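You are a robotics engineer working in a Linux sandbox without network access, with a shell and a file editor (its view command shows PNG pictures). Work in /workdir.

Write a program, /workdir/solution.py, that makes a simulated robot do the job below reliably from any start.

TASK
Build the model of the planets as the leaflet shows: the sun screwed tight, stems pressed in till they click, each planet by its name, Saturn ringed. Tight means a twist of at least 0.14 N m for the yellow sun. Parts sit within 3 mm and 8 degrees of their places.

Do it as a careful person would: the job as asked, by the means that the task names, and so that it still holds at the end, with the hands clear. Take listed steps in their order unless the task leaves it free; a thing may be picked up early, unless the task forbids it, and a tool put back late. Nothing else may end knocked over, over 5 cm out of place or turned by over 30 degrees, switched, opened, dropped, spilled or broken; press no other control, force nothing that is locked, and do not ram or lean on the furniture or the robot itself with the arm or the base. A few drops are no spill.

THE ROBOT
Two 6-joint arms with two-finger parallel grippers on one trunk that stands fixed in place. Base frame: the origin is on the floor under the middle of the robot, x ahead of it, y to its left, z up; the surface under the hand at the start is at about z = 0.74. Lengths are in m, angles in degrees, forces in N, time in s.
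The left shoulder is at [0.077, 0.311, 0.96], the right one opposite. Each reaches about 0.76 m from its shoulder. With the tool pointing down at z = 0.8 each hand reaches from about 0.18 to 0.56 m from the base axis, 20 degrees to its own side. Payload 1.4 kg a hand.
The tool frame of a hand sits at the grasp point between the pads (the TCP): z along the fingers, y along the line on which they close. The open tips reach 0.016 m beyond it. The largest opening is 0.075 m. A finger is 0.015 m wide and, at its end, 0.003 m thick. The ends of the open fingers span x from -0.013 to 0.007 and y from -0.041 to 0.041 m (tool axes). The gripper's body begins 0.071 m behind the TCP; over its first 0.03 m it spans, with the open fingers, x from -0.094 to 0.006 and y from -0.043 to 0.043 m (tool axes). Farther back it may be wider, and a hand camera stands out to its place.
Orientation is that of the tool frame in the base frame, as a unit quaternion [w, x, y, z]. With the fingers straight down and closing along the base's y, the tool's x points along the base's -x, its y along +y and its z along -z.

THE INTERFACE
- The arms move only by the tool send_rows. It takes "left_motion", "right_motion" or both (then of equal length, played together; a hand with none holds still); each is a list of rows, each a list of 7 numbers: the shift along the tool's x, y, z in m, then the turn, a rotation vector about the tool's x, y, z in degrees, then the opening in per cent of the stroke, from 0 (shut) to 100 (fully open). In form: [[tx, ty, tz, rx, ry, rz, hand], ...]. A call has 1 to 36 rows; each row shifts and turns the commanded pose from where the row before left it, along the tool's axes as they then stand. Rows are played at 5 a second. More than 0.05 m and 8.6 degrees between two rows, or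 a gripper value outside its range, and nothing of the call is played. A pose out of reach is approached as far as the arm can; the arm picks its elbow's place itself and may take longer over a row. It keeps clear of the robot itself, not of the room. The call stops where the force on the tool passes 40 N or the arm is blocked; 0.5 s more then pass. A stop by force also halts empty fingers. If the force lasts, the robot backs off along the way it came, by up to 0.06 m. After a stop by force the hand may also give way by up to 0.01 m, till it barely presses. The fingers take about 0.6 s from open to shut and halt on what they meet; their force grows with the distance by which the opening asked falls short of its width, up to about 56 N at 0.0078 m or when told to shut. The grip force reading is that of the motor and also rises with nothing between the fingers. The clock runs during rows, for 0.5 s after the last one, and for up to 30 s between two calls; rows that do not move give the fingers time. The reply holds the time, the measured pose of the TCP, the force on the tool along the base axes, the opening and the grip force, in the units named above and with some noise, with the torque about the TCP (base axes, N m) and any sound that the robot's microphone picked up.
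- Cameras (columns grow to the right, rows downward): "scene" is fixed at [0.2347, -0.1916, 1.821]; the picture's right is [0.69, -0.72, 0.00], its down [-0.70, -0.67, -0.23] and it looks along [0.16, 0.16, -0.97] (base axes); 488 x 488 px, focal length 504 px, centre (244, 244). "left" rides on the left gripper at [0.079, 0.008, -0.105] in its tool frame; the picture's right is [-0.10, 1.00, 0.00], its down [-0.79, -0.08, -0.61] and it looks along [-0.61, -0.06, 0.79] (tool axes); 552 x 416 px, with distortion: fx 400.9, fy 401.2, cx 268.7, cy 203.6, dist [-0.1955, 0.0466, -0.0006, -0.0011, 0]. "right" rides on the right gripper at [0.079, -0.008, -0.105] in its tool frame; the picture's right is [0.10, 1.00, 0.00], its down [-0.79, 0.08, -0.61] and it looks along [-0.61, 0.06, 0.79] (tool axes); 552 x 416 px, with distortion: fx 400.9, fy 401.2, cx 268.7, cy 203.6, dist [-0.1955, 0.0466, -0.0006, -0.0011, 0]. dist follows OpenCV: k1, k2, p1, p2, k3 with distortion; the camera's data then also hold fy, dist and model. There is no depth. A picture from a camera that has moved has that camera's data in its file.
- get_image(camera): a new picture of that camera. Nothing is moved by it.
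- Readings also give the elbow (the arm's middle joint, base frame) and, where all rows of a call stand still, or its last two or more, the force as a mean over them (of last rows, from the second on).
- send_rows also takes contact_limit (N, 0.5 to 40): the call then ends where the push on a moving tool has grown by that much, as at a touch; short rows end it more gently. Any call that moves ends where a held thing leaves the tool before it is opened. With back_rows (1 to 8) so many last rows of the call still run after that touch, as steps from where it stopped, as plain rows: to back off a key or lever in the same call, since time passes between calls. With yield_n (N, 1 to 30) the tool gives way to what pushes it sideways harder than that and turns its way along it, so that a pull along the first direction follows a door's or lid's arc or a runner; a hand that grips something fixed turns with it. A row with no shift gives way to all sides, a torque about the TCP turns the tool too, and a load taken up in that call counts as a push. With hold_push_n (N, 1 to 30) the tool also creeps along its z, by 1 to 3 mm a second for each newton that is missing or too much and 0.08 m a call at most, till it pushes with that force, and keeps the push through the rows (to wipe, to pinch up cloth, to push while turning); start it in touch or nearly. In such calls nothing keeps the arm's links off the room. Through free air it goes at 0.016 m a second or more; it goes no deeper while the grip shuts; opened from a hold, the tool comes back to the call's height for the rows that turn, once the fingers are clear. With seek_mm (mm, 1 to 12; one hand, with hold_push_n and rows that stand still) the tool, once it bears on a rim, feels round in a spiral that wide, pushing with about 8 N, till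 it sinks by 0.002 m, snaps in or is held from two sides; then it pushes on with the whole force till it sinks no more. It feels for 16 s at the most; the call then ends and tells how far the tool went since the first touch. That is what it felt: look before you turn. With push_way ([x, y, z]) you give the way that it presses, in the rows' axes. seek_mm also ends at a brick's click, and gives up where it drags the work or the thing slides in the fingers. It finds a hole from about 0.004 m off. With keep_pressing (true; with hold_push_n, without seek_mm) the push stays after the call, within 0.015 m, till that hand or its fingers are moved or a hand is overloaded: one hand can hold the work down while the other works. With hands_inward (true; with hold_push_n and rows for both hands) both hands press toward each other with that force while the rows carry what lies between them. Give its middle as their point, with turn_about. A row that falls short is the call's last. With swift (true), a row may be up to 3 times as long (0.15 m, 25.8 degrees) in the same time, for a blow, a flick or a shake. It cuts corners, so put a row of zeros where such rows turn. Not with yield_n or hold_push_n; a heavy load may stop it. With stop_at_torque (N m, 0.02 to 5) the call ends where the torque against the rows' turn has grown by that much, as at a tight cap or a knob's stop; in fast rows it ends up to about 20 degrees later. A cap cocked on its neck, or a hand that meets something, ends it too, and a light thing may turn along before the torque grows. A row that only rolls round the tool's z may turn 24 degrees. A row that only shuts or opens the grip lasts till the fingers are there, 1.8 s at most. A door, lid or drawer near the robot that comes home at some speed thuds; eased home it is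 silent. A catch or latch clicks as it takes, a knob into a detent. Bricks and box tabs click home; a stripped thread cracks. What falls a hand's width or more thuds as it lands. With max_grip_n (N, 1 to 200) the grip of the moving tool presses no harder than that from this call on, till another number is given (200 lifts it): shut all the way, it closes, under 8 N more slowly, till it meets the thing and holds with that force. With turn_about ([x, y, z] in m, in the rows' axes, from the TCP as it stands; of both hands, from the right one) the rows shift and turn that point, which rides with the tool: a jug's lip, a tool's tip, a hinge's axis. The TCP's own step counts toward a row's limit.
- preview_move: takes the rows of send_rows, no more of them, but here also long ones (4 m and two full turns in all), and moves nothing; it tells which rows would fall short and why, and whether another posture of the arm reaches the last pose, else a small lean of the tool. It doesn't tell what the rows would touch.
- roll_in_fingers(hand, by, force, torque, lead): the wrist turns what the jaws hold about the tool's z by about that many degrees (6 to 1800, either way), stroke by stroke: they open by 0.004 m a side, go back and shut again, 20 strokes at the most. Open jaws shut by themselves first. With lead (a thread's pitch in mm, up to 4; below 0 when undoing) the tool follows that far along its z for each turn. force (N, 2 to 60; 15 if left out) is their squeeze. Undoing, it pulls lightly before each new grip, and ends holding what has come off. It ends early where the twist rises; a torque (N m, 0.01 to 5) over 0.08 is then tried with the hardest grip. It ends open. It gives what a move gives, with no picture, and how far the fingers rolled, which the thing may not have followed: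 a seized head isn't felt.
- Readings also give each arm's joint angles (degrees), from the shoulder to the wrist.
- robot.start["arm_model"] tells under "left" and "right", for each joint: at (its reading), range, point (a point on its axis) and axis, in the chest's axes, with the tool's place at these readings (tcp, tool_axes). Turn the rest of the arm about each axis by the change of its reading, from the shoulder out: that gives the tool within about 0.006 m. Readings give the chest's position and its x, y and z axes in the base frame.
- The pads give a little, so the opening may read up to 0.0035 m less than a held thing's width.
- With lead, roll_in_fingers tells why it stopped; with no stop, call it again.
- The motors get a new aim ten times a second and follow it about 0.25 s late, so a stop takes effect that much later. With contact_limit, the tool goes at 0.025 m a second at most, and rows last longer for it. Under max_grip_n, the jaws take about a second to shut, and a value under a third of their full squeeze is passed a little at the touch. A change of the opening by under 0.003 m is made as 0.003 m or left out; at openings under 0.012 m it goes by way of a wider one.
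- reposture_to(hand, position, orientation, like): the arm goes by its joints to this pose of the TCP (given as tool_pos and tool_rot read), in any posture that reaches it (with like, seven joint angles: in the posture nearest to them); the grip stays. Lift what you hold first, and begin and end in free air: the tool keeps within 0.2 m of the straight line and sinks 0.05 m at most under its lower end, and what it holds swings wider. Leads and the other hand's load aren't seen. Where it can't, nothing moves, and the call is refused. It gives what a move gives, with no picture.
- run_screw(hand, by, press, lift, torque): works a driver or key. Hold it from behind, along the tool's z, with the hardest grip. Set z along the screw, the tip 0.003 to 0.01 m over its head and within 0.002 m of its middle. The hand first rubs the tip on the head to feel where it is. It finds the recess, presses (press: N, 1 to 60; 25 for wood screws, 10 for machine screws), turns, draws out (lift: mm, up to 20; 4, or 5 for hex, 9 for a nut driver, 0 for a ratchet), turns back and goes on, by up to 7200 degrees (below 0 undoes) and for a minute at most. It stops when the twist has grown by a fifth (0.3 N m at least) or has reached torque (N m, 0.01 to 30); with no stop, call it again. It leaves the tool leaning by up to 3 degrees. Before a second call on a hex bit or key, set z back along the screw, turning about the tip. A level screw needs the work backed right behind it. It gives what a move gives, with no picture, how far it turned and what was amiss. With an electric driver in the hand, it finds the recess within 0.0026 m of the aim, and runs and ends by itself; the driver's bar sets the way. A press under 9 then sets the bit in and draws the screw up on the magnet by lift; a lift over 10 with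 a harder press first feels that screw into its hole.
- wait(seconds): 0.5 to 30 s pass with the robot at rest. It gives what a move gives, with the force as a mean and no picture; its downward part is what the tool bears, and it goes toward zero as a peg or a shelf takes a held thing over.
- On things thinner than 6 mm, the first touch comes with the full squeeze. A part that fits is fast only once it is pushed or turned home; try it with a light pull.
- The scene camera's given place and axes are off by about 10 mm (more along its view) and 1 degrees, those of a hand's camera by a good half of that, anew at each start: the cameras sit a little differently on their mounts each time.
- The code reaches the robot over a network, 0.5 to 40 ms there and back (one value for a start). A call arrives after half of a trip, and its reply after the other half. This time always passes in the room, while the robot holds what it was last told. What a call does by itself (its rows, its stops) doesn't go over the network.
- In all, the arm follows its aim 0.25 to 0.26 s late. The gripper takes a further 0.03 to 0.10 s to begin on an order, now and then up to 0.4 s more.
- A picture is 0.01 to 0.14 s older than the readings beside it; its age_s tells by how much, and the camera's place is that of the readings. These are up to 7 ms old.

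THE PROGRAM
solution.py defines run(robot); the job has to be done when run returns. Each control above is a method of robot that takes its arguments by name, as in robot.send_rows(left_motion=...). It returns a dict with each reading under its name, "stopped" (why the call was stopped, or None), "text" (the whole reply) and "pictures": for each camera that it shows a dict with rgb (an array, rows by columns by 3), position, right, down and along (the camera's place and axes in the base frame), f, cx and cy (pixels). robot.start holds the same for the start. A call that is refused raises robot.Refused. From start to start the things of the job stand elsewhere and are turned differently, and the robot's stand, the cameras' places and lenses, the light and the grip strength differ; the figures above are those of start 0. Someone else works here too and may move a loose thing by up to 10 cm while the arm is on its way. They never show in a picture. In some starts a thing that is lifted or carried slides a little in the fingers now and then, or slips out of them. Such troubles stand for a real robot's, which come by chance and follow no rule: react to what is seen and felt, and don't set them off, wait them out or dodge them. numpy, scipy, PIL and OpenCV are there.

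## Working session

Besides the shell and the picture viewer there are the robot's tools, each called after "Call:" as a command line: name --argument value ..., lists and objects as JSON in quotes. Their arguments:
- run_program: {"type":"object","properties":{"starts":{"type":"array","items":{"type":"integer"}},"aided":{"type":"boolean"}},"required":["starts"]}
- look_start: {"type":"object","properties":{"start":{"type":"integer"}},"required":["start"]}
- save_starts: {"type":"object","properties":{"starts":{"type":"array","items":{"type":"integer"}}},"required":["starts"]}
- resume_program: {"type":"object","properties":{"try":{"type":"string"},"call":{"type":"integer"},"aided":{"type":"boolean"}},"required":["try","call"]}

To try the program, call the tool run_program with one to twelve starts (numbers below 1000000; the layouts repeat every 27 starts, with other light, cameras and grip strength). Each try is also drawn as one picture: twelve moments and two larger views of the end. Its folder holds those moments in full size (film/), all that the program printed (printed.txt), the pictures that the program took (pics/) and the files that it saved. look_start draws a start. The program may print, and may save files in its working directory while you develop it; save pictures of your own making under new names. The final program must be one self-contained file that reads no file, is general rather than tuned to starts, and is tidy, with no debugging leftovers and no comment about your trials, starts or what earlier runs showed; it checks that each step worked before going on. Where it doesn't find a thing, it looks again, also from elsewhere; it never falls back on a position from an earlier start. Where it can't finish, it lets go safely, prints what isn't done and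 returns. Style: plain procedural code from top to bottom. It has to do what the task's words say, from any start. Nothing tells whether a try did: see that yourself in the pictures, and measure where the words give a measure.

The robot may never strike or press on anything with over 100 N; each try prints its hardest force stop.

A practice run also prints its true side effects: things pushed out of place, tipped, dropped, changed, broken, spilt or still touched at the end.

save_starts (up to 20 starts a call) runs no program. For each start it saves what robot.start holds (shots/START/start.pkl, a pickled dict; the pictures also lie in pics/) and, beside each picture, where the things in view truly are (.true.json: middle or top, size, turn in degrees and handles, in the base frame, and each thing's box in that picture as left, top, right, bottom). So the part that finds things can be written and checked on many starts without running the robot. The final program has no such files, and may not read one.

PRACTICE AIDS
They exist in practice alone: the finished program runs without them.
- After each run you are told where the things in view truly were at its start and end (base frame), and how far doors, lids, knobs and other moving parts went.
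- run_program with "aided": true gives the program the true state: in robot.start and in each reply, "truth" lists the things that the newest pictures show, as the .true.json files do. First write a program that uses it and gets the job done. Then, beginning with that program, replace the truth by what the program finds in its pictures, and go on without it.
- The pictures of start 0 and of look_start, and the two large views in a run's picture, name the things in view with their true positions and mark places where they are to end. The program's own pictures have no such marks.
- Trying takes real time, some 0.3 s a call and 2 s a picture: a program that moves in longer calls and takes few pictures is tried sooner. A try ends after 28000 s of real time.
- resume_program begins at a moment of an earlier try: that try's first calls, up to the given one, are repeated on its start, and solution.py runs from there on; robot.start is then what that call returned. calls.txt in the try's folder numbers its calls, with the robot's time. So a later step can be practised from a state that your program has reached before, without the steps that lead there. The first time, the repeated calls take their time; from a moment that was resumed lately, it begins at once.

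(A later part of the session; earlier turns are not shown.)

```bash
cd /workdir/dev; cat m3_parts.py
```

```text
# ------------------------------------------------------------------- the hand

def loft(levels, spacing):
    """Points on a solid with these rectangular sections (z, x from, x to, y from, y to)."""
    levels, points = np.array(levels), []
    for z in np.arange(levels[0, 0], levels[-1, 0] - 1e-6, -spacing):
        x0, x1, y0, y1 = [np.interp(-z, -levels[:, 0], column) for column in levels.T[1:]]
        x, y = np.meshgrid(np.linspace(x0, x1, 2 + int((x1 - x0) / spacing)),
                           np.linspace(y0, y1, 2 + int((y1 - y0) / spacing)))
        skin = (x == x0) | (x == x1) | (y == y0) | (y == y1) | (z == levels[0, 0])
        points.append(np.c_[x[skin], y[skin], np.full(skin.sum(), z)])
    return np.vstack(points)


FINGER = loft([(0.016, -0.010, 0.005, 0, 0.003), (0.0, -0.027, 0.006, 0, 0.007),
               (-0.06, -0.094, 0.006, 0, 0.027), (-0.072, -0.094, 0.006, 0, 0.03)], 0.004)
BODY = loft([(-0.064, -0.094, 0.006, -0.06, 0.06), (-0.101, -0.094, 0.006, -0.06, 0.06),
             (-0.19, -0.08, 0.0, -0.035, 0.035)], 0.008)
CAMERA = loft([(-0.099, 0.081, 0.097, -0.03, 0.03), (-0.109, 0.069, 0.107, -0.03, 0.03),
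               (-0.129, 0.0, 0.107, -0.03, 0.03), (-0.139, 0.0, 0.097, -0.03, 0.03)], 0.005)


def fingers(gap):
    return [(FINGER + [0, gap / 2, 0]) * [1, side, 1] for side in (-1, 1)]


def unhidden(view, depth=1.0, others=()):
    """Where in the picture neither the hand nor these parts hide what lies this far from the camera."""
    mask = np.ones(view.bright.shape, np.uint8)
    solids = [place(view.tool, solid) for solid in fingers(view.gap) + [BODY[BODY[:, 2] > -0.102]]]
    for points in solids + [place(part.frame, part.shape.skin) for part in others]:
        local = place(inverse(view.camera), points)
        near = (local[:, 2] > 0.01) & (norm(local) < depth) & (norm(local[:, :2]) < 1.4 * local[:, 2])
        if near.any():
            hull = cv2.convexHull(np.int32(project(view, points[near]).round()))
            cv2.fillConvexPoly(mask, hull, 0)
            cv2.polylines(mask, [hull], True, 0, 7)
    return mask


# ------------------------------------------------------------------ the parts

def inside(shape, points):
    radius, z = norm(points[..., :2]), points[..., 2]
    result = (norm(points) < shape.ball) & (z > shape.bottom)
    for low, high, outer in shape.tubes:
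        result |= (z > low) & (z < high) & (radius < outer) & (radius >= shape.bore)
    return result


def shape_of(tubes=(), ball=0.0, bottom=None, bore=0.0):
    """A body of revolution: tubes (z from, z to, radius), and a ball with a flat bottom."""
    shape = SimpleNamespace(
        ball=ball, tubes=tubes, bore=bore,
        bottom=min(tube[0] for tube in tubes) if bottom is None else bottom,
        top=max([ball] + [tube[1] for tube in tubes]),
        radius=max([ball] + [tube[2] for tube in tubes]))
    rings = [(ball * np.cos(angle), max(ball * np.sin(angle), shape.bottom))
             for angle in np.arange(-1.5, 1.58, 0.002 / ball)] if ball else []
    for low, high, outer in tubes:
        rings += [(outer, z) for z in np.arange(low, high, 0.002)]
        rings += [(radius, high) for radius in np.arange(outer, bore, -0.002)]
    shape.skin = np.vstack([radius * level(np.linspace(0, 360, 4 + int(abs(radius) * 3200))) + z * UP
                            for radius, z in rings])
    return shape


def stem_shape(body):
    return shape_of([(-0.010, 0, 0.003), (0, body, 0.006), (body, body + 0.008, 0.0025)])


SHAPES = {name: shape_of([(-0.002, 0, 0.021)] if name == 'Saturn' else [], radius, -depth)
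          for name, (radius, depth, _) in BALLS.items()}
SHAPES.update({kind: stem_shape(body) for kind, body in STEM_BODY.items()})
SHAPES.update({
    'ring': shape_of([(-0.002, 0.002, 0.029)], bore=0.0185),
    'post': shape_of([(0, 0.002, 0.014), (0.008, POST_SHOULDER, 0.007), (POST_SHOULDER, 0.041, 0.0025)]),
    'hole': shape_of([(0, 0, HOLE_RIM)], bore=0.00315),
    'rack hole': shape_of([(0, 0, 0.0035)]),
})


def spread_of(turn, shift):
    """The covariance of a pose with these spreads of its turn and its shift."""
    return np.diag(np.r_[np.broadcast_to(turn, 3), np.broadcast_to(shift, 3)] ** 2)


def new_part(kind, frame, turn=0.01, shift=0.003, state='loose'):
    """A thing with its pose and the doubt about it. It is loose, racked, held or placed."""
    return SimpleNamespace(kind=kind, shape=SHAPES[kind], frame=frame, doubt=spread_of(turn, shift),
                           state=state, seen_from=None)


def changed(part, **changes):
    return SimpleNamespace(**dict(vars(part), **changes))


def tint_of(kind):
    return BALLS[kind][2] if kind in BALLS else TINTS[kind]


def middle_of(part):
    return place(part.frame, STEM_BODY.get(part.kind, 0) / 2 * UP)


def gleams(part):
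    """Whether this is a silver stem on its side. It mirrors the table then, and shows
    only the band that mirrors the room above."""
    return part.kind == 'short' and part.state == 'loose' and 45 < lean_of(part.frame) < 135


def silver(view):
    """From 0 to 1: where the picture has the tint of that band, which lies between the wood's and the tray's."""
    cool = (view.tints - S.cast[view.hand]) @ np.float32([-1, 1])
    tray = np.median(np.r_[cool[tinted(view, TINTS['tray']) & (unhidden(view) > 0)], np.full(2000, 0.49)])
    likeness = np.clip(np.minimum(cool / 0.3, (tray - cool) / 0.09), 0, 1)
    return cv2.morphologyEx(np.float32(likeness), cv2.MORPH_OPEN, np.ones((3, 3)))


def outward_signs(view, points, outward, normals):
    return np.sign(((project(view, points + 0.001 * outward) - project(view, points)) * normals).sum(-1))


def contours(shape, eye, count, sky=None):
    """Points, tangents and outward directions of a shape's contours and rims, as seen from
    each `eye` in its own frame, hidden ones included; or those of the band that mirrors `sky`."""
    facing = np.degrees(np.arctan2(eye[..., 1], eye[..., 0]))[..., None]
    around, lines = (np.arange(count) + 0.5) * 360 / count, []
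    if shape.ball:
        toward, across = unit(eye)[..., None, :], level(facing + 90)
        sine = shape.ball / norm(eye)[..., None, None]
        cos, sin = level(around)[:, :1], level(around)[:, 1:2]
        upward = np.cross(toward, across)
        outward = toward * sine + np.sqrt(1 - sine ** 2) * (across * cos + upward * sin)
        lines.append((shape.ball * outward, upward * cos - across * sin, outward))
    for low, high, outer in shape.tubes:
        steps = np.arange(low + 0.0015, high - 0.001, 0.05 / count)[:, None]
        if sky is None:
            middle, half = facing, np.degrees(np.arccos(np.minimum(outer / norm(eye[..., :2]), 1)))[..., None]
            angles = facing + around[::2 if outer < 0.0031 else 1]
        else:
            middle, half = facing + wrap(bearing(sky) - facing) / 2, 48
            angles = middle + np.linspace(-36, 36, count // 4)
        for z in sorted({low, high}):
            outward = level(angles) if sky is None else np.sign(2 * z - low - high) * UP + 0 * level(angles)
            edge = 0.7 * outer if outer < 0.0031 and z in (shape.bottom, shape.top) else outer
            lines.append((edge * level(angles) + z * UP, level(angles + 90), outward))
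            if shape.bore:
                lines.append((shape.bore * level(angles) + z * UP, level(angles + 90), -outward))
        for side in (-1, 1):
            outward = level(middle + side * half) + 0 * steps
            lines.append((outer * outward + steps * UP, UP + 0 * outward,
                          outward if sky is None else level(middle + side * (half + 70)) + 0 * steps))
    return [np.concatenate(column, -2) for column in zip(*lines)]


def seen_contours(view, part):
    """Those of a part's contours that nothing hides, and their share of all that face the camera."""
    shape, eye = part.shape, place(inverse(part.frame), view.camera[:3, 3])
    sky = part.frame[2, :3] if gleams(part) else None
    points, tangents, outward = contours(shape, eye, 48 if shape.radius > 0.007 else 24, sky)
    steps = np.arange(0.0005, 0.06, 0.0005)[:, None]
    starts, rays = (points + 0.0002 * outward)[:, None], unit(eye - points)[:, None] * steps
    sunk = part.kind in STEM_BODY and part.state in ('racked', 'placed')
    shown = ~inside(shape, starts + rays).any(1) & (points[:, 2] >= (0 if sunk else shape.bottom) - 1e-6)
    if part.kind in ('ring', 'Saturn'):
        shown &= ~inside(shape, starts - rays).any(1)
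    pixels = project(view, place(part.frame, points))
    others = [other for other in S.parts
              if norm(middle_of(other) - middle_of(part)) > (0.02 if other.kind == part.kind else 0.005)]
    clear = in_picture(view, pixels) & (sample(unhidden(view, norm(eye) - 0.004, others), pixels) > 0)
    return [line[shown & clear] for line in (points, tangents, outward)], clear[shown].mean()


def fit_part(view, part, reaches):
    """The part as this view shows it, with the share of its contours that is in sight
    and the share of those that lie on edges."""
    (points, tangents, outward), in_sight = seen_contours(view, part)
    fit = changed(part, in_sight=in_sight, quality=0.0)
    if len(points) < 12:
        return fit
    root = np.linalg.cholesky(part.doubt + 1e-12 * np.eye(6))
    image = silver(view) if gleams(part) else view.root

    def moved(x):
        change = root @ x[:6]
        turn = change[:3] if part.shape.tubes else 0 * UP  # A ball's outline doesn't tell its lean.
        return pose(rot(turn) @ part.frame[:3, :3], part.frame[:3, 3] + change[3:])

    def outline(x):
        frame = moved(x)
        return place(frame, points + 0.0002 * x[6] * outward), tangents @ frame[:3, :3].T

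    def detect(x, pixels, normals, reach):
        values, offsets = profiles(image, pixels, normals, reach)
        step = ndimage.gaussian_filter1d(values, 1.6, axis=1, order=1)
        if gleams(part):
            signs = outward_signs(view, place(part.frame, points), outward @ part.frame[:3, :3].T, normals)
            return best_peaks(-step * signs[:, None], True, offsets, reach, 0.035)
        square = crossing(view, pixels[:, None] + normals[:, None] * offsets[:, None], normals[:, None])
        return best_peaks(norm(step), square > 0.15, offsets, reach, 0.07)

    blur = 0.0005 * view.focal[0] / norm(part.frame[:3, 3] - view.camera[:3, 3]) if gleams(part) else 0
    x, covariance, agrees = fit_outline(view, outline, detect, np.ones(7), [reach + blur for reach in reaches], blur)
    fit.frame, fit.doubt = moved(x), root @ covariance[:6, :6] @ root.T
    fit.quality = agrees.mean() * (norm(x[:6]) < 5)
    pins = norm(points[:, :2]) < 0.0031
    fit.pin_quality = agrees[pins].sum() / max(pins.sum(), 1)
    if gleams(part):
        sides = np.where(tangents[:, 2] > 0, np.sign(np.cross(points, part.frame[2, :3])[:, 2]), 2 * outward[:, 2])
        fit.quality = (fit.quality * min(agrees[sides == side].mean() for side in set(sides))) ** 0.5
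    return fit


def tint_share(view, ball):
    """How much of the ball's side that faces the camera has its tint."""
    eye = place(inverse(ball.frame), view.camera[:3, 3])
    pixels = project(view, place(ball.frame, ball.shape.skin[unit(ball.shape.skin) @ unit(eye) > 0.6]))
    clear = in_picture(view, pixels) & (sample(unhidden(view, norm(eye) - 0.004), pixels) > 0)
    return sample(np.float32(tinted(view, tint_of(ball.kind))), pixels)[clear].sum() / max(clear.sum(), 1)


def likely_frames(view, part):
    """A few poses, on a level with the part's and within its doubt, at which its contours follow edges."""
    spread = min(np.sqrt(part.doubt[3, 3]), 0.007)
    shifts = np.array(list(product(*[np.linspace(-2 * spread, 2 * spread, 19)] * 2, [0])))
    scores, best = edge_scores(view, part, middle_of(part) + shifts), []
    for shift in shifts[np.argsort(-scores)]:
        if len(best) < 3 and all(norm(shift - other) > 0.002 for other in best):
            best.append(shift)
    return [shifted(part.frame, shift) for shift in best]


def refit(view, part, doubt):
    """The part as this view shows it, within this doubt about its pose; None if it isn't shown there."""
    guess = changed(part, doubt=doubt)
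    pixels = np.sqrt(np.trace(doubt[3:, 3:]) / 3) * view.focal[0] / norm(part.frame[:3, 3] - view.camera[:3, 3])
    fits = [fit_part(view, guess, [reach for reach in (24, 16, 11, 7, 5) if reach < widest] + [4, 3, 2])
            for widest in (2 * pixels, 4 * pixels + 6)]
    known = part.state == 'racked' or part.state == 'loose' and part.seen_from is not None and not gleams(part)
    if known and pixels > 2:
        fits += [fit_part(view, changed(guess, frame=frame), (4, 3, 2)) for frame in likely_frames(view, guess)]
    fit = max(fits, key=lambda fit: fit.quality)
    fit = max(fit, fit_part(view, changed(guess, frame=fit.frame), (3, 2)), key=lambda fit: fit.quality)
    part.quality, part.in_sight = fit.quality, fit.in_sight
    least = 0.6 if not part.shape.tubes else 0.48 if part.state in ('loose', 'racked') and not gleams(part) else 0.39
    if fit.quality < least or fit.in_sight < 0.25:
        return None
    if part.kind in BALLS and tint_share(view, fit) < (0.15 if part.kind == 'Earth' else 0.4):
        return None
    return fit


def doubts_about(view, part):
    """The likely doubt about a part's pose in this view, and a wider one: the arm's errors
    change with its posture."""
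    if part.seen_from is None or part.seen_from is view.camera:
        return [part.doubt]
    way = inverse(part.seen_from) @ view.camera
    drift = 0.0003 + 0.01 * norm(way[:3, 3]) + 0.002 * norm(rotvec(way))
    axes = np.array([1, 1, 0.25 if gleams(part) else 0.4 if part.state == 'racked' else 1])
    wider = drift + 0.002 + 0.0003 * stretch(view.hand, view.read)
    return [part.doubt + spread_of(2 * drift, drift * axes), part.doubt + spread_of(0.02, wider * axes)]


def track(view, part):
    """Bring a part's pose up to date from this view; False if the view doesn't show it there."""
    fit = next(filter(None, (refit(view, part, doubt) for doubt in doubts_about(view, part))), None)
    if fit is not None:
        part.frame, part.doubt, part.seen_from = fit.frame, fit.doubt, view.camera
    return fit is not None


def edge_scores(view, part, middles):
    """For the part at each of these places, how well its contours follow edges in the picture."""
    axes, origins = part.frame[:3, :3], middles + part.frame[:3, 3] - middle_of(part)
    points, tangents, outward = contours(part.shape, (view.camera[:3, 3] - origins) @ axes,
                                         20 if part.shape.radius > 0.007 else 8, axes[2] if gleams(part) else None)
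    points = origins[:, None] + points @ axes.T
    pixels, normals = outline_pixels(view, points, tangents @ axes.T)
    if gleams(part):
        image, step = silver(view), 3 * normals * outward_signs(view, points, outward @ axes.T, normals)[..., None]
        scores = sample(image, pixels - step) - sample(image, pixels + step)
    else:
        scores = crossing(view, pixels, normals)
    return (scores * in_picture(view, pixels) * sample(unhidden(view), pixels)).mean(1)


def spot(view, kind):
    """A loose part of this kind that the view shows and that isn't one of the known parts, or None."""
    shape, eye, lying = SHAPES[kind], view.camera[:3, 3], kind in STEM_BODY
    free = unhidden(view, 1.0, S.parts)
    likely = cv2.blur(np.float32(tinted(view, tint_of(kind))), (7, 7)) > 0.5
    if kind in ('ring', 'Earth'):
        likely = cv2.dilate(np.uint8(likely), np.ones((round(2500 * shape.radius),) * 2)) > 0
    if kind == 'short':
        likely = cv2.blur(silver(view), (7, 7)) > 0.6
    pixels = 3.0 * np.argwhere((likely & (free > 0))[::3, ::3])[:, ::-1]
    if not len(pixels):
        return None
    rays, rest = rays_of(view, pixels), shape.radius if lying else -shape.bottom
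    floor = np.full(len(rays), TRAY_FLOOR)
    for _ in range(2):
        middles = eye + rays * ((floor + rest - eye[2]) / np.minimum(rays[:, 2], -0.05))[:, None]
        floor = floor_at(middles)
    middles = middles[(middles[:, 0] > 0.15) & (middles[:, 0] < 0.7) & (norm(middles - eye) < 0.42)]
    guesses = []
    for axis in level(np.arange(0, 180, 12)) if lying else [UP]:
        if len(middles):
            scores = edge_scores(view, new_part(kind, axis_pose(0 * UP, axis)), middles)
            guesses += [(scores[index], middles[index], axis) for index in np.argsort(-scores)[:60]]
    fits, tried = [], []
    for score, middle, axis in sorted(guesses, key=lambda guess: -guess[0]):
        if score > 0.15 and len(tried) < 4 and all(norm(middle - other) > 0.008 for other in tried):
            tried.append(middle)
            for way in (axis, -axis) if lying else (axis,):
                part = new_part(kind, axis_pose(middle - STEM_BODY.get(kind, 0) / 2 * way, way),
                                0.1 if lying else 0.01, (0.004, 0.004, 0.003))
                if track(view, part) and part.in_sight > 0.7 and part.quality > (0.55 if lying or shape.tubes else 0.75):
                    fits.append(part)
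    return max(fits, key=lambda part: part.quality, default=None)
```

```bash
cd /workdir/dev; cat m4_table.py
```

```text
# ------------------------------------------------------------------ the table

CELL = 0.002
GRID = np.stack(np.meshgrid(np.arange(0.1, 0.8, CELL), np.arange(-0.66, 0.7, CELL), 0, indexing='ij'), -1)[:, :, 0]
SLAB_FRONT, SLAB_TOP, CLUTTER_TOP = 0.17, 0.855, 0.79
LEANS = 0.3 * level(np.arange(0, 360, 45))


def cells_of(points):
    index = np.round((points[..., :2] - GRID[0, 0, :2]) / CELL).astype(int)
    return tuple(np.moveaxis(np.clip(index, 0, np.array(GRID.shape[:2]) - 1), -1, 0))


def disc(radius):
    size = 2 * round(radius / CELL) + 1
    return cv2.getStructuringElement(cv2.MORPH_ELLIPSE, (size, size))


def beyond(frame, half, points=GRID):
    """How far these points lie outside a flat rectangle."""
    return (np.abs(place(inverse(frame), points)[..., :2]) - half).max(-1)


def chart(view):
    """Enter in the table's map where this view shows bare wood, where a tray or the board, and where anything."""
    wood = tinted(view, TINTS['wood'])
    flat = wood | tinted(view, TINTS['tray']) | (view.blue > 0.2) & (view.rgb[..., 1] < 0.75 * view.rgb[..., 2])
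    for known, image, height in ((S.bare, wood, TABLE), (S.low, flat, TRAY_RIM), (S.seen, 1, TABLE)):
        points = GRID + height * UP
        near = norm(points - view.camera[:3, 3]) < 0.5
        pixels = project(view, points[near])
        known[near] |= in_picture(view, pixels) & (sample(np.uint8(image) * unhidden(view, 1.0, S.parts), pixels) > 0)


def floor_at(points):
    """The height on which a part would rest at these places."""
    height = np.where(cv2.blur(np.float32(S.bare), (35, 35))[cells_of(points)] > 0.4, TABLE, TRAY_FLOOR)
    if S.tray is not None:
        out = beyond(S.tray, TRAY_HALF, points)
        on_cross = norm(place(inverse(S.tray), points)[..., :2] - RING_SEAT) < 0.025
        height = np.select([on_cross, out < 0, out < 0.03], [CROSS_TOP, TRAY_FLOOR, TABLE], height)
    return np.where(beyond(S.board, BOARD_HALF, points) < 0, BOARD_TOP, height)


def ground():
    """The heights of the table and of what stands on it, but for the board and the parts."""
    S.bare |= beyond(flattened(S.board), BOARD_HALF) < 0.01
    for part in S.parts:
        if part.state == 'loose' and floor_at(middle_of(part)) == TABLE:
            spots = np.zeros(S.bare.shape, np.uint8)
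            spots[cells_of(place(part.frame, part.shape.skin))] = 1
            S.bare |= cv2.dilate(spots, disc(0.012)) > 0
    behind_fingers = ~S.seen & (cv2.morphologyEx(np.uint8(S.bare), cv2.MORPH_CLOSE, disc(0.02)) > 0)
    covered = cv2.morphologyEx(np.uint8(~S.bare & ~behind_fingers), cv2.MORPH_OPEN, disc(0.006))
    heights = np.float32(np.where(covered, TRAY_RIM, TABLE))
    heights[cv2.erode(covered, disc(0.01)) > 0] = TRAY_FLOOR
    heights[cv2.morphologyEx(np.uint8(~S.low & ~S.bare), cv2.MORPH_OPEN, disc(0.04)) > 0] = CLUTTER_TOP
    if S.tray is not None:
        out, (x, y, _) = beyond(S.tray, TRAY_HALF), np.moveaxis(place(inverse(S.tray), GRID), -1, 0)
        heights[out < 0.015] = TABLE
        heights[out < 0] = TRAY_RIM
        heights[out < -0.005] = TRAY_FLOOR
        for row in RACKS.values():
            heights[(np.abs(y - row) < 0.01) & (x > RACK_HOLES[0] - 0.014) & (x < RACK_HOLES[-1] + 0.014)] = RACK_TOP
        seat = next((place(inverse(S.tray), middle_of(part)) for part in S.parts
                     if part.kind == 'ring' and floor_at(middle_of(part)) == CROSS_TOP), RING_SEAT)
        cross = np.sort(np.abs([x - seat[0], y - seat[1]]), 0)
        heights[(cross[0] < 0.006) & (cross[1] < 0.036)] = CROSS_TOP
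    heights[GRID[..., 0] < SLAB_FRONT] = SLAB_TOP
    return heights


def relief(without=()):
    """The heights of everything that stands on the table, but for these parts."""
    heights = ground()
    heights[beyond(flattened(S.board), BOARD_HALF) < 0] = BOARD_TOP
    for part in S.parts:
        if part.state != 'held' and not any(part is other for other in without):
            points = place(part.frame, part.shape.skin)
            np.maximum.at(heights, cells_of(points), points[:, 2])
    return heights


def rack_hole(kind, index):
    return axis_pose(place(S.tray, [RACK_HOLES[index], RACKS[kind], 0]), UP)


def tray_pattern(cell):
    """The tray of the stems from above: grey, but for the ring and the sun, with wood round it."""
    steps = np.arange(-round(0.18 / cell), round(0.18 / cell) + 1) * cell
    points = np.stack(np.meshgrid(steps, steps), -1)
    out = (np.abs(points) - TRAY_HALF).max(-1)
    pattern = np.where(out < 0, 1, -1.0 * (out < 0.014))
    pattern[np.minimum(norm(points - RING_SEAT), norm(points - SUN_SEAT)) < 0.029] = -1
    return np.float32(pattern),


def match_tray(view, middle, reach, yaws, cell):
    image = (1.0 * tinted(view, TINTS['tray']) - tinted(view, TINTS['wood'])) * unhidden(view)
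    return match_patterns(view, view.camera, [image], tray_pattern(cell), np.r_[middle[:2], TRAY_FLOOR],
                          reach, yaws, cell)


def still_needed(kind):
    """How many parts of this kind are neither built in nor known."""
    return (4 if kind in STEM_BODY else 1) - sum(part.kind == kind for part in S.parts)


def seated_part(views, kind, seat, shift, leans):
    """The part that these views show on this seat, with one of these leans, and how well they show it."""
    options = []
    for lean in leans:
        frame, turn = axis_pose(seat, unit(UP + lean)), 0.01 + norm(lean) / 3
        parts = [new_part(kind, frame, turn, (shift, shift, 0.0015), 'racked') for _ in views]
        worths = [track(view, part) * part.quality * part.in_sight for view, part in zip(views, parts)]
        options.append((parts[np.argmax(worths)], sum(worths) * (max(worths) > 0.5)))
    return max(options, key=lambda option: option[1])


def read_rack(views, kind, shift):
    """Note the stems that the views show in this kind's rack. Returns the places of its holes, as far as seen."""
    places = {}
    for index in range(len(RACK_HOLES)):
        seat = rack_hole(kind, index)
        holes = [new_part('rack hole', seat, 0.01, (shift, shift, 0.0015)) for _ in views]
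        holes = [hole for view, hole in zip(views, holes) if hole_is_empty(view, hole)]
        stem, worth = seated_part(views, kind, seat[:3, 3], shift, [0 * UP])
        if not holes and not worth:
            stem, worth = seated_part(views, kind, seat[:3, 3], 0.002, LEANS)
            worth *= worth > 1
        if worth > len(holes) and still_needed(kind) > 0:
            S.parts.append(stem)
            places[index] = stem.frame[:3, 3]
        elif holes:
            places[index] = holes[0].frame[:3, 3]
    return places


def hole_is_empty(view, hole):
    """Whether the view shows this hole of a rack as a round dark spot, whose pose it then has."""
    points = hole.frame[:3, 3] + 0.001 * np.moveaxis(np.mgrid[-8:9, -8:9, :1], 0, -1)[:, :, 0]
    patch = cv2.blur(sample(view.bright, project(view, points)), (5, 5))
    dark = changed(hole, frame=axis_pose(points.reshape(-1, 3)[patch.argmin()], UP))
    if patch.min() > 0.6 * np.median(patch) or not track(view, dark) or dark.quality < 0.8:
        return False
    vars(hole).update(vars(dark))
    return True


def shift_tray(shift):
    """Note that the tray of the stems has moved, with all that stands in it."""
    for part in S.parts:
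        if part.state == 'racked' or part.kind in ('sun', 'ring') and beyond(S.tray, TRAY_HALF, middle_of(part)) < 0:
            part.frame = shifted(part.frame, shift)
    S.tray = shifted(S.tray, shift)


def see_racks(view, hole):
    """Bring the places of this hole and of its tray up to date from the dark spots of all empty holes;
    False if none of them is seen."""
    here = hole.frame[:3, 3]
    seats = np.array([rack_hole(kind, index)[:3, 3] for kind in RACKS for index in range(len(RACK_HOLES))])
    nearest = seats[norm(seats - here).argmin()]
    seats = seats - nearest
    dark = view.bright < 0.8 * cv2.morphologyEx(view.bright, cv2.MORPH_CLOSE, np.ones((1, 31)))
    _, _, boxes, spots = cv2.connectedComponentsWithStats(np.uint8(dark))
    distances = norm(here + seats - view.camera[:3, 3])
    widths = 0.007 * view.focal[0] / distances
    ends = project(view, here + seats)[:, None] + widths[:, None, None] * np.array([[-0.3, 0], [0.3, 0]])
    shown = [sample(unhidden(view, distance + 0.01, S.parts), pair) for distance, pair in zip(distances, ends)]
    clear = (in_picture(view, ends, 8) * shown).all(1)
    alike = clear[:, None] & (np.abs(np.log(boxes[:, 2] / widths[:, None])) < 0.4) & (boxes[:, 3] < 1.3 * boxes[:, 2])
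    root = np.linalg.cholesky(doubts_about(view, hole)[0][3:, 3:] + 0.0007 ** 2 * np.eye(3))

    def moved(x):
        return project(view, here + root @ x[3:] + seats @ rot(0.02 * x[:3]).T)

    def fit_from(pairs):
        x = np.zeros(6)
        for reach in (14, 7, 3, 2):
            x, _, covariance = solve(lambda x: (moved(x)[pairs[:, 0]] - spots[pairs[:, 1]]).ravel() / 0.6,
                                     x, np.ones(6), reach)
            pairs = np.argwhere(alike & (norm(moved(x)[:, None] - spots) < reach))
        return len(pairs) - x @ x / 12, x, covariance

    firsts = np.argwhere(alike & (norm(moved(np.zeros(6))[:, None] - spots) < 40))
    worth, x, covariance = max(map(fit_from, firsts[:, None]), key=lambda fit: fit[0], default=(0, None, None))
    if worth < 0.5:
        return False
    hole.frame, hole.seen_from = shifted(hole.frame, root @ x[3:]), view.camera
    hole.doubt[3:, 3:] = root @ covariance[3:, 3:] @ root.T
    shift_tray((hole.frame[:3, 3] - nearest) * [1, 1, 0])
    return True


def survey_views(hand, places):
    """Views of these places on the table through the open fingers, as far as they are in reach."""
    S.opening[hand] = STROKE
    for x, y, roll in places:
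        target = np.array([x, y, TRAY_FLOOR])
        yield from views_of(hand, target, [(roll, 0 if x < 0.55 else 10, 0.29)])


def find_tray(views):
    """Find the tray of the stems, where it was or in these views, and look at it closely for
    the stems in its racks. Returns the close views."""
    matches = [match_tray(view, np.array([0.5, 0.3]), 0.24, np.arange(0, 360, 6), 0.006) for view in views]
    guesses = [flat_pose(x, y, yaw + flip) for _, x, y, yaw in sorted(matches, reverse=True)[:2] for flip in (0, 180)]
    for guess in [S.tray] * (S.tray is not None) + guesses:
        close = list(survey_views('left', [(*place(guess, [-0.05, 0, 0])[:2], roll) for roll in (-35, 0, 35)]))
        yaws = bearing(guess[:3, 0]) + np.arange(-8, 8.1)
        _, x, y, yaw = max(match_tray(view, guess[:3, 3], 0.04, yaws, 0.002) for view in close or views)
        S.tray = flat_pose(x, y, yaw, RACK_TOP)
        places = read_rack(close, 'long', 0.004)
        if len(places) > 2:
            found = np.array(list(places.values()))
            yaw = bearing(found[-1] - found[0])
            seats = np.array([[RACK_HOLES[index], RACKS['long'], 0] for index in places])
            S.tray = flat_pose(*(found - seats @ rot(np.radians(yaw) * UP).T).mean(0)[:2], yaw, RACK_TOP)
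            read_rack(close, 'short', 0.002)
            return close
        S.parts = [part for part in S.parts if part.state != 'racked']
    S.tray = None
    if any(still_needed(kind) for kind in ROWS):
        raise Failed('the tray of the stems was not found')
    return []


def survey(hand):
    """Views of this hand's half of the table."""
    places = [(0.28, 0.1), (0.28, 0.27), (0.3, 0.44), (0.45, 0.46), (0.45, 0.31), (0.44, 0.15),
              (0.58, 0.14), (0.6, 0.29), (0.58, 0.44)]
    return survey_views(hand, [(x, SIDE[hand] * y, 0) for x, y in places])


def adopt(views, kind):
    """Add to the known parts the loose one of this kind that these views show best."""
    part = max(filter(None, (spot(view, kind) for view in views)), key=lambda part: part.quality, default=None)
    if part is not None:
        part.doubt = part.doubt + spread_of(0, 0.002)
        S.parts.append(part)
    return part


def forget(part):
    S.parts = [other for other in S.parts if other is not part]
    S.last_seen[part.kind] = middle_of(part)


def vacant(seat):
    return all(part.state == 'held' or norm((middle_of(part) - seat)[:2]) > 0.015 for part in S.parts)


def find_seated(hand, kind, near):
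    """A part of this kind that has dropped onto a seat near this place, or None."""
    if kind in STEM_BODY:
        seats = [rack_hole(row, index)[:3, 3] for row in RACKS for index in range(len(RACK_HOLES)) if S.tray is not None]
        seats, leans = filter(vacant, seats + [place(S.board, hole(name)) for name in HOLES]), [0 * UP, *LEANS]
    else:
        seats, leans = [place(S.board, spot_of(kind))], [0 * UP]
    for seat in seats:
        if norm((seat - near)[:2]) < 0.03:
            views = list(survey_views(hand, [(*seat[:2], roll) for roll in (-35, 0, 35)]))
            part, worth = seated_part(views, kind, seat + 0.002 * UP, 0.002, leans)
            if worth > 1:
                return part
    return None


def search(kind):
    """Look for a part round the place where it was, or where its like are, then all over the table."""
    like = [middle_of(part) for part in S.parts if (part.kind in HOLES) == (kind in HOLES) and part.state != 'placed']
    near = S.last_seen.get(kind, np.mean(like or [S.board[:3, 3]], 0))
    hands = sorted(HANDS, key=lambda hand: norm((near - shoulder(hand))[:2]))
    use(hands[0])
    part = find_seated(hands[0], kind, near)
    if part is not None:
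        S.parts.append(part)
        return part
    around = [(*near[:2], roll) for roll in (0, 40, -40)]
    around += [(*(near + 0.11 * level(angle))[:2], 0) for angle in (180, 90, 0, 270)]
    for hand, views in ((hands[0], survey_views(hands[0], around)), (hands[0], survey(hands[0])),
                        (hands[1], survey(hands[1]))):
        use(hand)
        for view in views:
            part = adopt([view], kind)
            chart(view)
            if part is not None:
                return part
    raise Failed(f'the {kind} part was not found')
```

```bash
cd /workdir/dev; cat m5_grip.py
```

```text
# ------------------------------------------------------------ choosing a pose

PAD_MIDDLE = -0.003
STEEPEST = 54
HULL = np.vstack([BODY, CAMERA])


def room_maps(*without):
    """The relief, widened by three margins."""
    heights = relief(without)
    return [cv2.dilate(heights, disc(margin)) for margin in (0.002, 0.008, 0.016)]


def height_over(heights, points):
    return (points[:, 2] - heights[cells_of(points)]).min()


def clearances(tool, gaps, maps):
    """How far the hand could sink from this pose, with narrow margins and with wide ones."""
    tips, hull = place(tool, np.vstack([finger for gap in gaps for finger in fingers(gap)])), place(tool, HULL)
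    return [min(height_over(maps[wide], tips), height_over(maps[wide + 1], hull) - 0.003) for wide in (0, 1)]


def guarded(hand, tool, force, point):
    """Whether the robot, which keeps its commands clear of its trunk, would cut this push short."""
    hull = place(pushing(hand, read_pose(hand, tool), -force * UP, point), HULL)
    return np.any((hull[:, 0] < 0.16) & (hull[:, 2] < SLAB_TOP))


def near_trunk(tool):
    """Whether the gripper's body comes so near the trunk that the robot would hold it back."""
    body = place(tool, BODY)
    return np.any((body[:, 0] < 0.155) & (body[:, 2] < 0.91))


def best_pose(hand, tools, gaps, maps, target, liked_tilt=14, force=0):
    """The cost and the pose of the best of these tool poses that is in reach, touches nothing
    and can press on the target with this force."""
    options = []
    for tool in tools:
        if joint_room(hand, tool) < -8 or near_trunk(tool):
            continue
        narrow, wide = clearances(tool, gaps, maps)
        if narrow > 0:
            read = tool @ inverse(true_pose(hand, tool)) @ tool
            lifted, sight = shifted(read, 0.03 * UP), np.linspace(place(tool, [0.079, 0, -0.105]), target, 40)[:-6]
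            room = min(joint_room(hand, read), joint_room(hand, lifted))
            roll = wrap(heading_of(tool) - radial(hand, tool[:3, 3]))
            options.append((0.15 * abs(roll) + 0.4 * abs(tilt_of(tool) - liked_tilt)
                            + 0.5 * max(25 - room, 0) + 0.06 * stretch(hand, lifted) ** 2
                            + 12 * (wide < 0) + 12 * (height_over(maps[1], sight) < 0)
                            + 40 * (force and target[0] < 0.36 and guarded(hand, tool, force, target)), tool))
    for cost, tool in sorted(options, key=lambda option: option[0]):
        if reachable(hand, tool, 4) and reachable(hand, shifted(tool, 0.03 * UP), 2):
            return cost, tool
    return np.inf, None


def close_views(hand, point, headings):
    """Views of a point along each of these headings that is in reach, from as near as there is room."""
    maps = room_maps()
    for heading in headings:
        for distance in (0.16, 0.2, 0.25):
            tools = [viewpoint(point, heading, tilt, distance) for tilt in range(0, 41, 10)]
            tools = [tool for tool in tools if clearances(tool, [STROKE], maps)[1] > 0.008]
            tool = best_pose(hand, tools, [STROKE], maps, point, liked_tilt=0)[1]
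            if tool is not None:
                travel(hand, tool)
                yield look(hand)
                break


def all_round(hand, point, tilt, held):
    return [tool_pose(point, radial(hand, point) + roll, tilt, held) for roll in range(-110, 111, 10)]


def grip_of(part, tilt):
    """The height on the part at which the fingers take it, and that point in the tool frame."""
    if part.kind in STEM_BODY:
        return STEM_BODY[part.kind] - 0.009, np.array([PAD_MIDDLE, 0, 0.009])
    sink = np.clip(-part.shape.bottom - 0.0015, 0.0015, 0.013)
    if part.kind == 'ring' and floor_at(middle_of(part)) == CROSS_TOP:
        sink = 0.009
    beyond_middle = (sink - 0.008 * np.sin(np.radians(abs(tilt)))) / np.cos(np.radians(tilt))
    return 0.0, np.array([PAD_MIDDLE, 0, 0.016 - np.clip(beyond_middle, min(sink, 0.003), 0.010)])


def gaps_for(part):
    """The fingers' gap when they hold this part, and when they pass it."""
    return 2 * part.shape.radius, min(2 * part.shape.radius + 0.014, STROKE)


def seating_force(part):
    return 26 if part.kind in STEM_BODY else 10


def plan_transfer(part, seat, target):
    """The hand and the pose with which to take a standing part so that it can be set on `seat`.
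    If the part leans, the fingers are to straighten it; at worst their tips may come down on a rim."""
    if part.state == 'loose':
        too_low = -height_over(ground(), place(part.frame, part.shape.skin))
        part.frame = shifted(part.frame, np.clip(too_low, 0, 0.005) * UP)
    hands = sorted(HANDS, key=lambda hand: norm((part.frame[:3, 3] - shoulder(hand))[:2]))
    for give, hand in product((0, 0.005), hands):
        take_maps, set_maps = [heights - give for heights in room_maps(part)], room_maps(part, target)
        plans = []
        for tilt in range(0, 46, 5):
            height, held = grip_of(part, tilt)
            here, there = place(part.frame, height * UP), seat + height * UP
            tools = [tool for tool in all_round(hand, here, tilt, held)
                     if abs(part.frame[:3, 2] @ level(heading_of(tool))) < 0.12]
            cost, tool = best_pose(hand, tools, gaps_for(part), take_maps, here)
            if tool is not None:
                cost += best_pose(hand, all_round(hand, there, tilt, held), gaps_for(part), set_maps, seat,
                                  force=seating_force(part))[0]
                plans.append((cost, tool))
        cost, tool = min(plans, key=lambda plan: plan[0], default=(np.inf, None))
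        if cost < np.inf:
            return hand, tool
    raise Failed(f'no hand can bring the {part.kind} part to its place')


# --------------------------------------------------------- taking and holding

def carry(hand):
    """Move the held part's pose along with the tool."""
    part, tool = S.held[hand], tool_now(hand)
    way = tool @ inverse(part.carrier)
    turn = np.kron(np.eye(2), way[:3, :3])
    part.frame, part.doubt, part.carrier = way @ part.frame, turn @ part.doubt @ turn.T, tool
    return part


def play_in_fingers(hand, turn, shift):
    """The covariance of a slip: turns about the tool's axes through the pads, and shifts along them."""
    tool = tool_now(hand)
    axes = np.kron(np.eye(2), tool[:3, :3])
    axes[3:, :3] = np.cross(tool[:3, :3].T, S.held[hand].frame[:3, 3] - place(tool, [PAD_MIDDLE, 0, 0.009])).T
    return axes @ spread_of(turn, shift) @ axes.T


def slanted(part):
    """Whether this held stem was taken lying, with the fingers leaning toward its foot; it can't turn in them then."""
    return tilt_of(part.taken_with) < -20


def check_hold(hand):
    part = carry(hand)
    if gap_now(hand) < 2 * part.shape.radius - 0.009:
        raise Failed(f'the {part.kind} part slipped out of the fingers')
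    return part


def watch(hand):
    """A new view, from which the held part's pose is brought up to date; it may have slid down in the fingers."""
    view, part = look(hand), check_hold(hand)
    fit = refit(view, part, part.doubt + play_in_fingers(hand, 0.001, 0.0001))
    best = 0 if fit is None else fit.quality + 0.12
    slip = play_in_fingers(hand, (0.01, 0.005 if slanted(part) else 0.1, 0.01), (0.001, 0.0003, 0.001))
    slip += spread_of(0, (0, 0, 0.004))
    for drop in (0, 0.006, 0.012, 0.018):
        if best < 1 - 4 * drop:
            slid = refit(view, changed(part, frame=shifted(part.frame, -drop * UP)), part.doubt + slip)
            if slid is not None and slid.quality - 4 * drop > best:
                fit, best = slid, slid.quality - 4 * drop
    if fit is not None:
        part.frame, part.doubt = fit.frame, fit.doubt
    return view


def relax(hand):
    """Take back the push that the command has built up."""
    follow(hand, [reading(hand)], 0.01, rest=1)


def locate(view, part):
    """Bring the pose of a part or a hole up to date from this view, by way of what it stands on."""
    if part.kind == 'rack hole':
        return see_racks(view, part)
    seen = part.state == 'placed' and see_board(view)
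    if seen:
        pin(part, part.spot)
    return track(view, part) or seen


def come_to(hand, part, tool, opening, height):
    """Bring the open fingers down from this height to `tool`, which is kept in its place on the part
    as views on the way show it. Returns the pose that they came to."""
    planned, offset, seen = middle_of(part), tool[:3, 3] - middle_of(part), gleams(part)
    S.opening[hand] = opening
    travel(hand, raised(hand, tool, tool[2, 3] + height))
    leeway = 0.014 + 0.0008 * stretch(hand, reading(hand))
    while height:
        before = middle_of(part)
        seen += locate(look(hand), part)
        if not (seen or height > 0.03 and part.in_sight < 0.4) or norm(middle_of(part) - planned) > leeway:
            raise Failed(f'the {part.kind} part is not where it was')
        unsteady = norm((middle_of(part) - before)[:2]) > 0.003
        height = 0.4 * height * (height > (0.01 if unsteady else 0.03))
        tool = pose(tool[:3, :3], middle_of(part) + offset)
        if not move(hand, shifted(tool, height * UP), 0.008):
            raise Failed(f'the hand was stopped on its way to the {part.kind} part')
        settle(hand, shifted(tool, height * UP), 0.002 if height else 0.0015)
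    return tool


def take(hand, part, tool, gaps, force):
    """Come down on the part and shut the fingers on it. As their motion shakes the arm,
    it is put right once more when they are nearly there."""
    tool = come_to(hand, part, shifted(tool, -0.0015 * UP), gaps[1], 0.05)
    grip(hand, gaps[0] + 0.005)
    settle(hand, tool, 0.0008)
    if tool_now(hand)[2, 3] > tool[2, 3] + 0.006:
        raise Failed(f'the fingers did not get down to the {part.kind} part')
    grip(hand, 0, force)
    send(hand, [np.zeros(6)] * 2)
    if abs(gap_now(hand) + 0.001 - gaps[0]) > 0.004:
        raise Failed(f'the {part.kind} part was missed')
    part.state, part.carrier, S.held[hand] = 'held', tool_now(hand), part
    part.taken_at, part.taken_with = part.frame[:3, 3], tool
    across = part.carrier[:3, 1]
    if part.kind in STEM_BODY and gaps[0] < 0.013:
        part.frame = turned(part.frame, (across @ part.frame[:3, 2]) * np.cross(across, part.frame[:3, 2]), middle_of(part))
    part.frame = shifted(part.frame, across * (across @ (part.carrier[:3, 3] - middle_of(part))))
    part.doubt = part.doubt + play_in_fingers(hand, 0.01, (0.0003, 0.0005, 0.0003))
    rise(hand, 0.04)


def let_go(hand):
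    """Open the fingers just clear of the part."""
    part = carry(hand)
    part.state, part.seen_from, S.held[hand] = 'loose', None, None
    part.doubt = part.doubt + spread_of(0.02, 0.001)
    grip(hand, gap_now(hand) + 0.015)
    return part


def rise(hand, height):
    """Go straight up, as far as the reach allows."""
    tool = tool_now(hand)
    while height > 0.01 and not reachable(hand, shifted(tool, height * UP), 0.5):
        height -= 0.005
    return move(hand, shifted(tool, height * UP), 0.008)


def release_at(hand, tool, heights):
    """Lower the hand to this pose by way of these heights over it, and leave its part there."""
    travel(hand, shifted(tool, (heights[0] + 0.015) * UP))
    for height in heights:
        move(hand, shifted(tool, height * UP), 0.004)
        settle(hand, shifted(tool, height * UP), 0.0008 if height else 0.0015)
    let_go(hand)
    rise(hand, 0.03)


# -------------------------------------------------------------------- fitting

# Places round a seat at which a part is tried: millimetres, and degrees from the camera's line of sight.
TRIES = [(0, 0), (0, 0), (1.5, 0), (1.5, 180), (1.5, 90), (1.5, 270), (3, 0), (3, 180),
         (2.7, 45), (2.7, 135), (2.7, 225), (2.7, 315), (4.5, 0), (4.5, 180)]


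def tool_over(hand, point, heading=None):
    """The tool pose that holds its part at this point, as upright as the camera's room allows."""
    part, tool = carry(hand), tool_now(hand)
    tool = axis_pose(point, UP) @ inverse(axis_pose(part.frame[:3, 3], part.frame[:3, 2])) @ tool
    tool = turned(tool, np.radians(max(tilt_of(tool) - STEEPEST, 0)) * tool[:3, 1], point)
    if heading is not None:
        tool = turned(tool, np.radians(heading - heading_of(tool)) * UP, point)
    return tool


def bring(hand, target, seat_height):
    """Carry the held part high over its seat on `target`, see that this is still there, and come nearer."""
    for _ in range(3):
        part, seat = check_hold(hand), target.frame[:3, 3] + seat_height * UP
        tools = [tool_over(hand, seat, radial(hand, seat) + roll) for roll in range(-110, 111, 10)]
        tool = best_pose(hand, tools, gaps_for(part), room_maps(target), seat + part.shape.bottom * UP,
                         force=seating_force(part))[1]
        if tool is None:
            break
        height = max(TRAVEL_HEIGHT, relief().max() + tool[2, 3] - seat[2] - part.shape.bottom + 0.03)
        if target.state == 'placed':
            lookout = viewpoint(target.frame[:3, 3], heading_of(tool), 0, 0.3)
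            travel(hand, raised(hand, lookout, height), height)
            if not see_board(watch(hand)):
                find_board(hand)
            pin(target, target.spot)
        if norm(target.frame[:3, 3] + seat_height * UP - seat) < 0.008:
            return travel(hand, shifted(tool, 0.045 * UP), height)
    raise Failed(f'the {S.held[hand].kind} part cannot be brought to its place')


def foot_of(part):
    return place(part.frame, part.shape.bottom * UP)


def miss_of(hand, target, height):
    """The way from the held part's foot to the point at this height over the target."""
    return target.frame[:3, 3] + height * UP - foot_of(carry(hand))


def at_ease(hand):
    """The command under which the tool stays where it is and presses on nothing."""
    return shifted(S.ease, reading(hand)[:3, 3])


def sight(hand, target):
    """Measure the held part and its target in a new view; False if it doesn't show the target."""
    return locate(watch(hand), target)


def hover(hand, target, rim):
    """Bring the held part down, upright, till its foot is close over the rim of its seat."""
    seen = 0
    for height in (0.025, 0.011):
        seen += sight(hand, target)
        if not seen and height < 0.02:
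            raise Failed(f'the place for the {S.held[hand].kind} part is not in sight')
        tool = tool_over(hand, target.frame[:3, 3] + (rim + height - S.held[hand].shape.bottom) * UP)
        follow(hand, [read_pose(hand, tool) @ inverse(reading(hand)) @ S.command[hand]], 0.005, rest=1)


def steer(hand, target, rim, offset=0):
    """Lower the foot to the rim in short steps, each of which centres it better, and note
    by how much the command leads the tool in free air."""
    leads, close = [], 0
    for step in range(24):
        if step % 3 == 0:
            sight(hand, target)
        miss = miss_of(hand, target, rim) + offset
        close += miss[2] > -0.0025
        if not close or not leads:
            leads.append(S.command[hand][:3, 3] - reading(hand)[:3, 3])
        if miss[2] > -0.0003 or close > 5:
            break
        wide = norm(miss[:2]) > 0.0007 - 0.3 * miss[2]
        nudge(hand, np.r_[np.clip(0.6 * miss[:2], -0.003, 0.003), 0 if wide else -0.002])
    S.ease = pose(S.command[hand][:3, :3], np.mean(leads, 0))


def push(hand, base, force, sway=0.0):
    """From the command `base`, press the held part down with this force, and with
    a sideways force `sway` that goes once round."""
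    foot = base[:3, 3] + foot_of(carry(hand)) - tool_now(hand)[:3, 3]
    steps = np.arange(15 if sway else 1)
    sideways = np.interp(steps, [0, 2, 12, 14], [0, sway, sway, 0])[:, None] * level(36 * steps)
    return follow(hand, [pushing(hand, base, side - force * UP, foot) for side in sideways],
                  0.014 if sway else 0.006, rest=1)


def poke(hand, target, rim, depth):
    """Press the foot on the rim, and sway it ever harder till it gives way; then follow it down.
    A long stem would turn in the fingers, and the tray would slide, under the hardest sway."""
    base, start = at_ease(hand), miss_of(hand, target, rim)
    gentle = S.held[hand].kind == 'long' or target.kind == 'rack hole'
    for sway in (0, 1, 1.8) if gentle else (0, 1.2, 2.1, 3):
        push(hand, base, 5 if sway else 4, sway)
        miss = miss_of(hand, target, rim)
        if miss[2] > min(depth, 0.004) or norm((miss - start)[:2]) > 0.004:
            break
    for force, sway in ((4, 0), (6, 0), (6, 1)):
        if 0.003 < miss_of(hand, target, rim)[2] < depth + 0.001:
            push(hand, at_ease(hand), force, sway)


def has_sunk(hand, target, rim, depth, offset):
    """Whether a new view shows the foot this deep in its seat. It may have drawn the light tray along."""
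    if target.kind == 'rack hole':
        way = miss_of(hand, target, rim) * [1, 1, 0]
        target.doubt[3:, 3:] += np.outer(way, way)
    sight(hand, target)
    miss = miss_of(hand, target, rim)
    return miss[2] > depth and norm((miss + offset / 2)[:2]) < max(0.6 * depth, 0.002) + norm(offset) / 2


def insert(hand, target, rim, depth):
    """Bring the held part's foot to this depth under the rim of its seat, trying round the seat if need be."""
    S.heard = ''
    for distance, angle in TRIES:
        if S.held[hand].kind in STEM_BODY and lean_of(carry(hand).frame) > 9:
            bring(hand, target, 0)
        hover(hand, target, rim)
        offset = 0.001 * distance * level(heading_of(tool_now(hand)) + angle)
        steer(hand, target, rim, offset)
        base = at_ease(hand)
        if norm((miss_of(hand, target, rim) + offset)[:2]) < 0.002:
            poke(hand, target, rim, depth)
            if has_sunk(hand, target, rim, depth, offset):
                return
        follow(hand, [at_ease(hand), shifted(base, 0.011 * UP)], 0.005, rest=1)
    raise Failed(f'the {S.held[hand].kind} part did not go into its place')


def ease_off(hand):
    follow(hand, [at_ease(hand)], 0.006, rest=1)


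def seat_part(hand, target, rim, depth, pushes):
    """Press the held part on into its seat, with one of these pushes after the other, till it is this deep."""
    for force, sway in pushes:
        push(hand, at_ease(hand), force, sway)
        sight(hand, target)
        if miss_of(hand, target, rim)[2] > depth:
            break
    deep = miss_of(hand, target, rim)[2] > depth - 0.001
    ease_off(hand)
    if not deep:
        raise Failed(f'the {S.held[hand].kind} part did not go all the way into its place')


def press_home(hand):
    """Press the held part down, harder and harder, till it clicks; False if it doesn't."""
    for force in (4, 5):
        push(hand, at_ease(hand), force)
    base, foot = at_ease(hand), foot_of(carry(hand))
    for force in range(8, 33, 3):
        if clicked() or not push(hand, base, force) or norm((foot_of(carry(hand)) - foot)[:2]) > 0.006:
            break
    follow(hand, [base], 0.006, rest=1)
    return clicked()


def clicked():
    return 'snap' in S.heard or 'click' in S.heard
```

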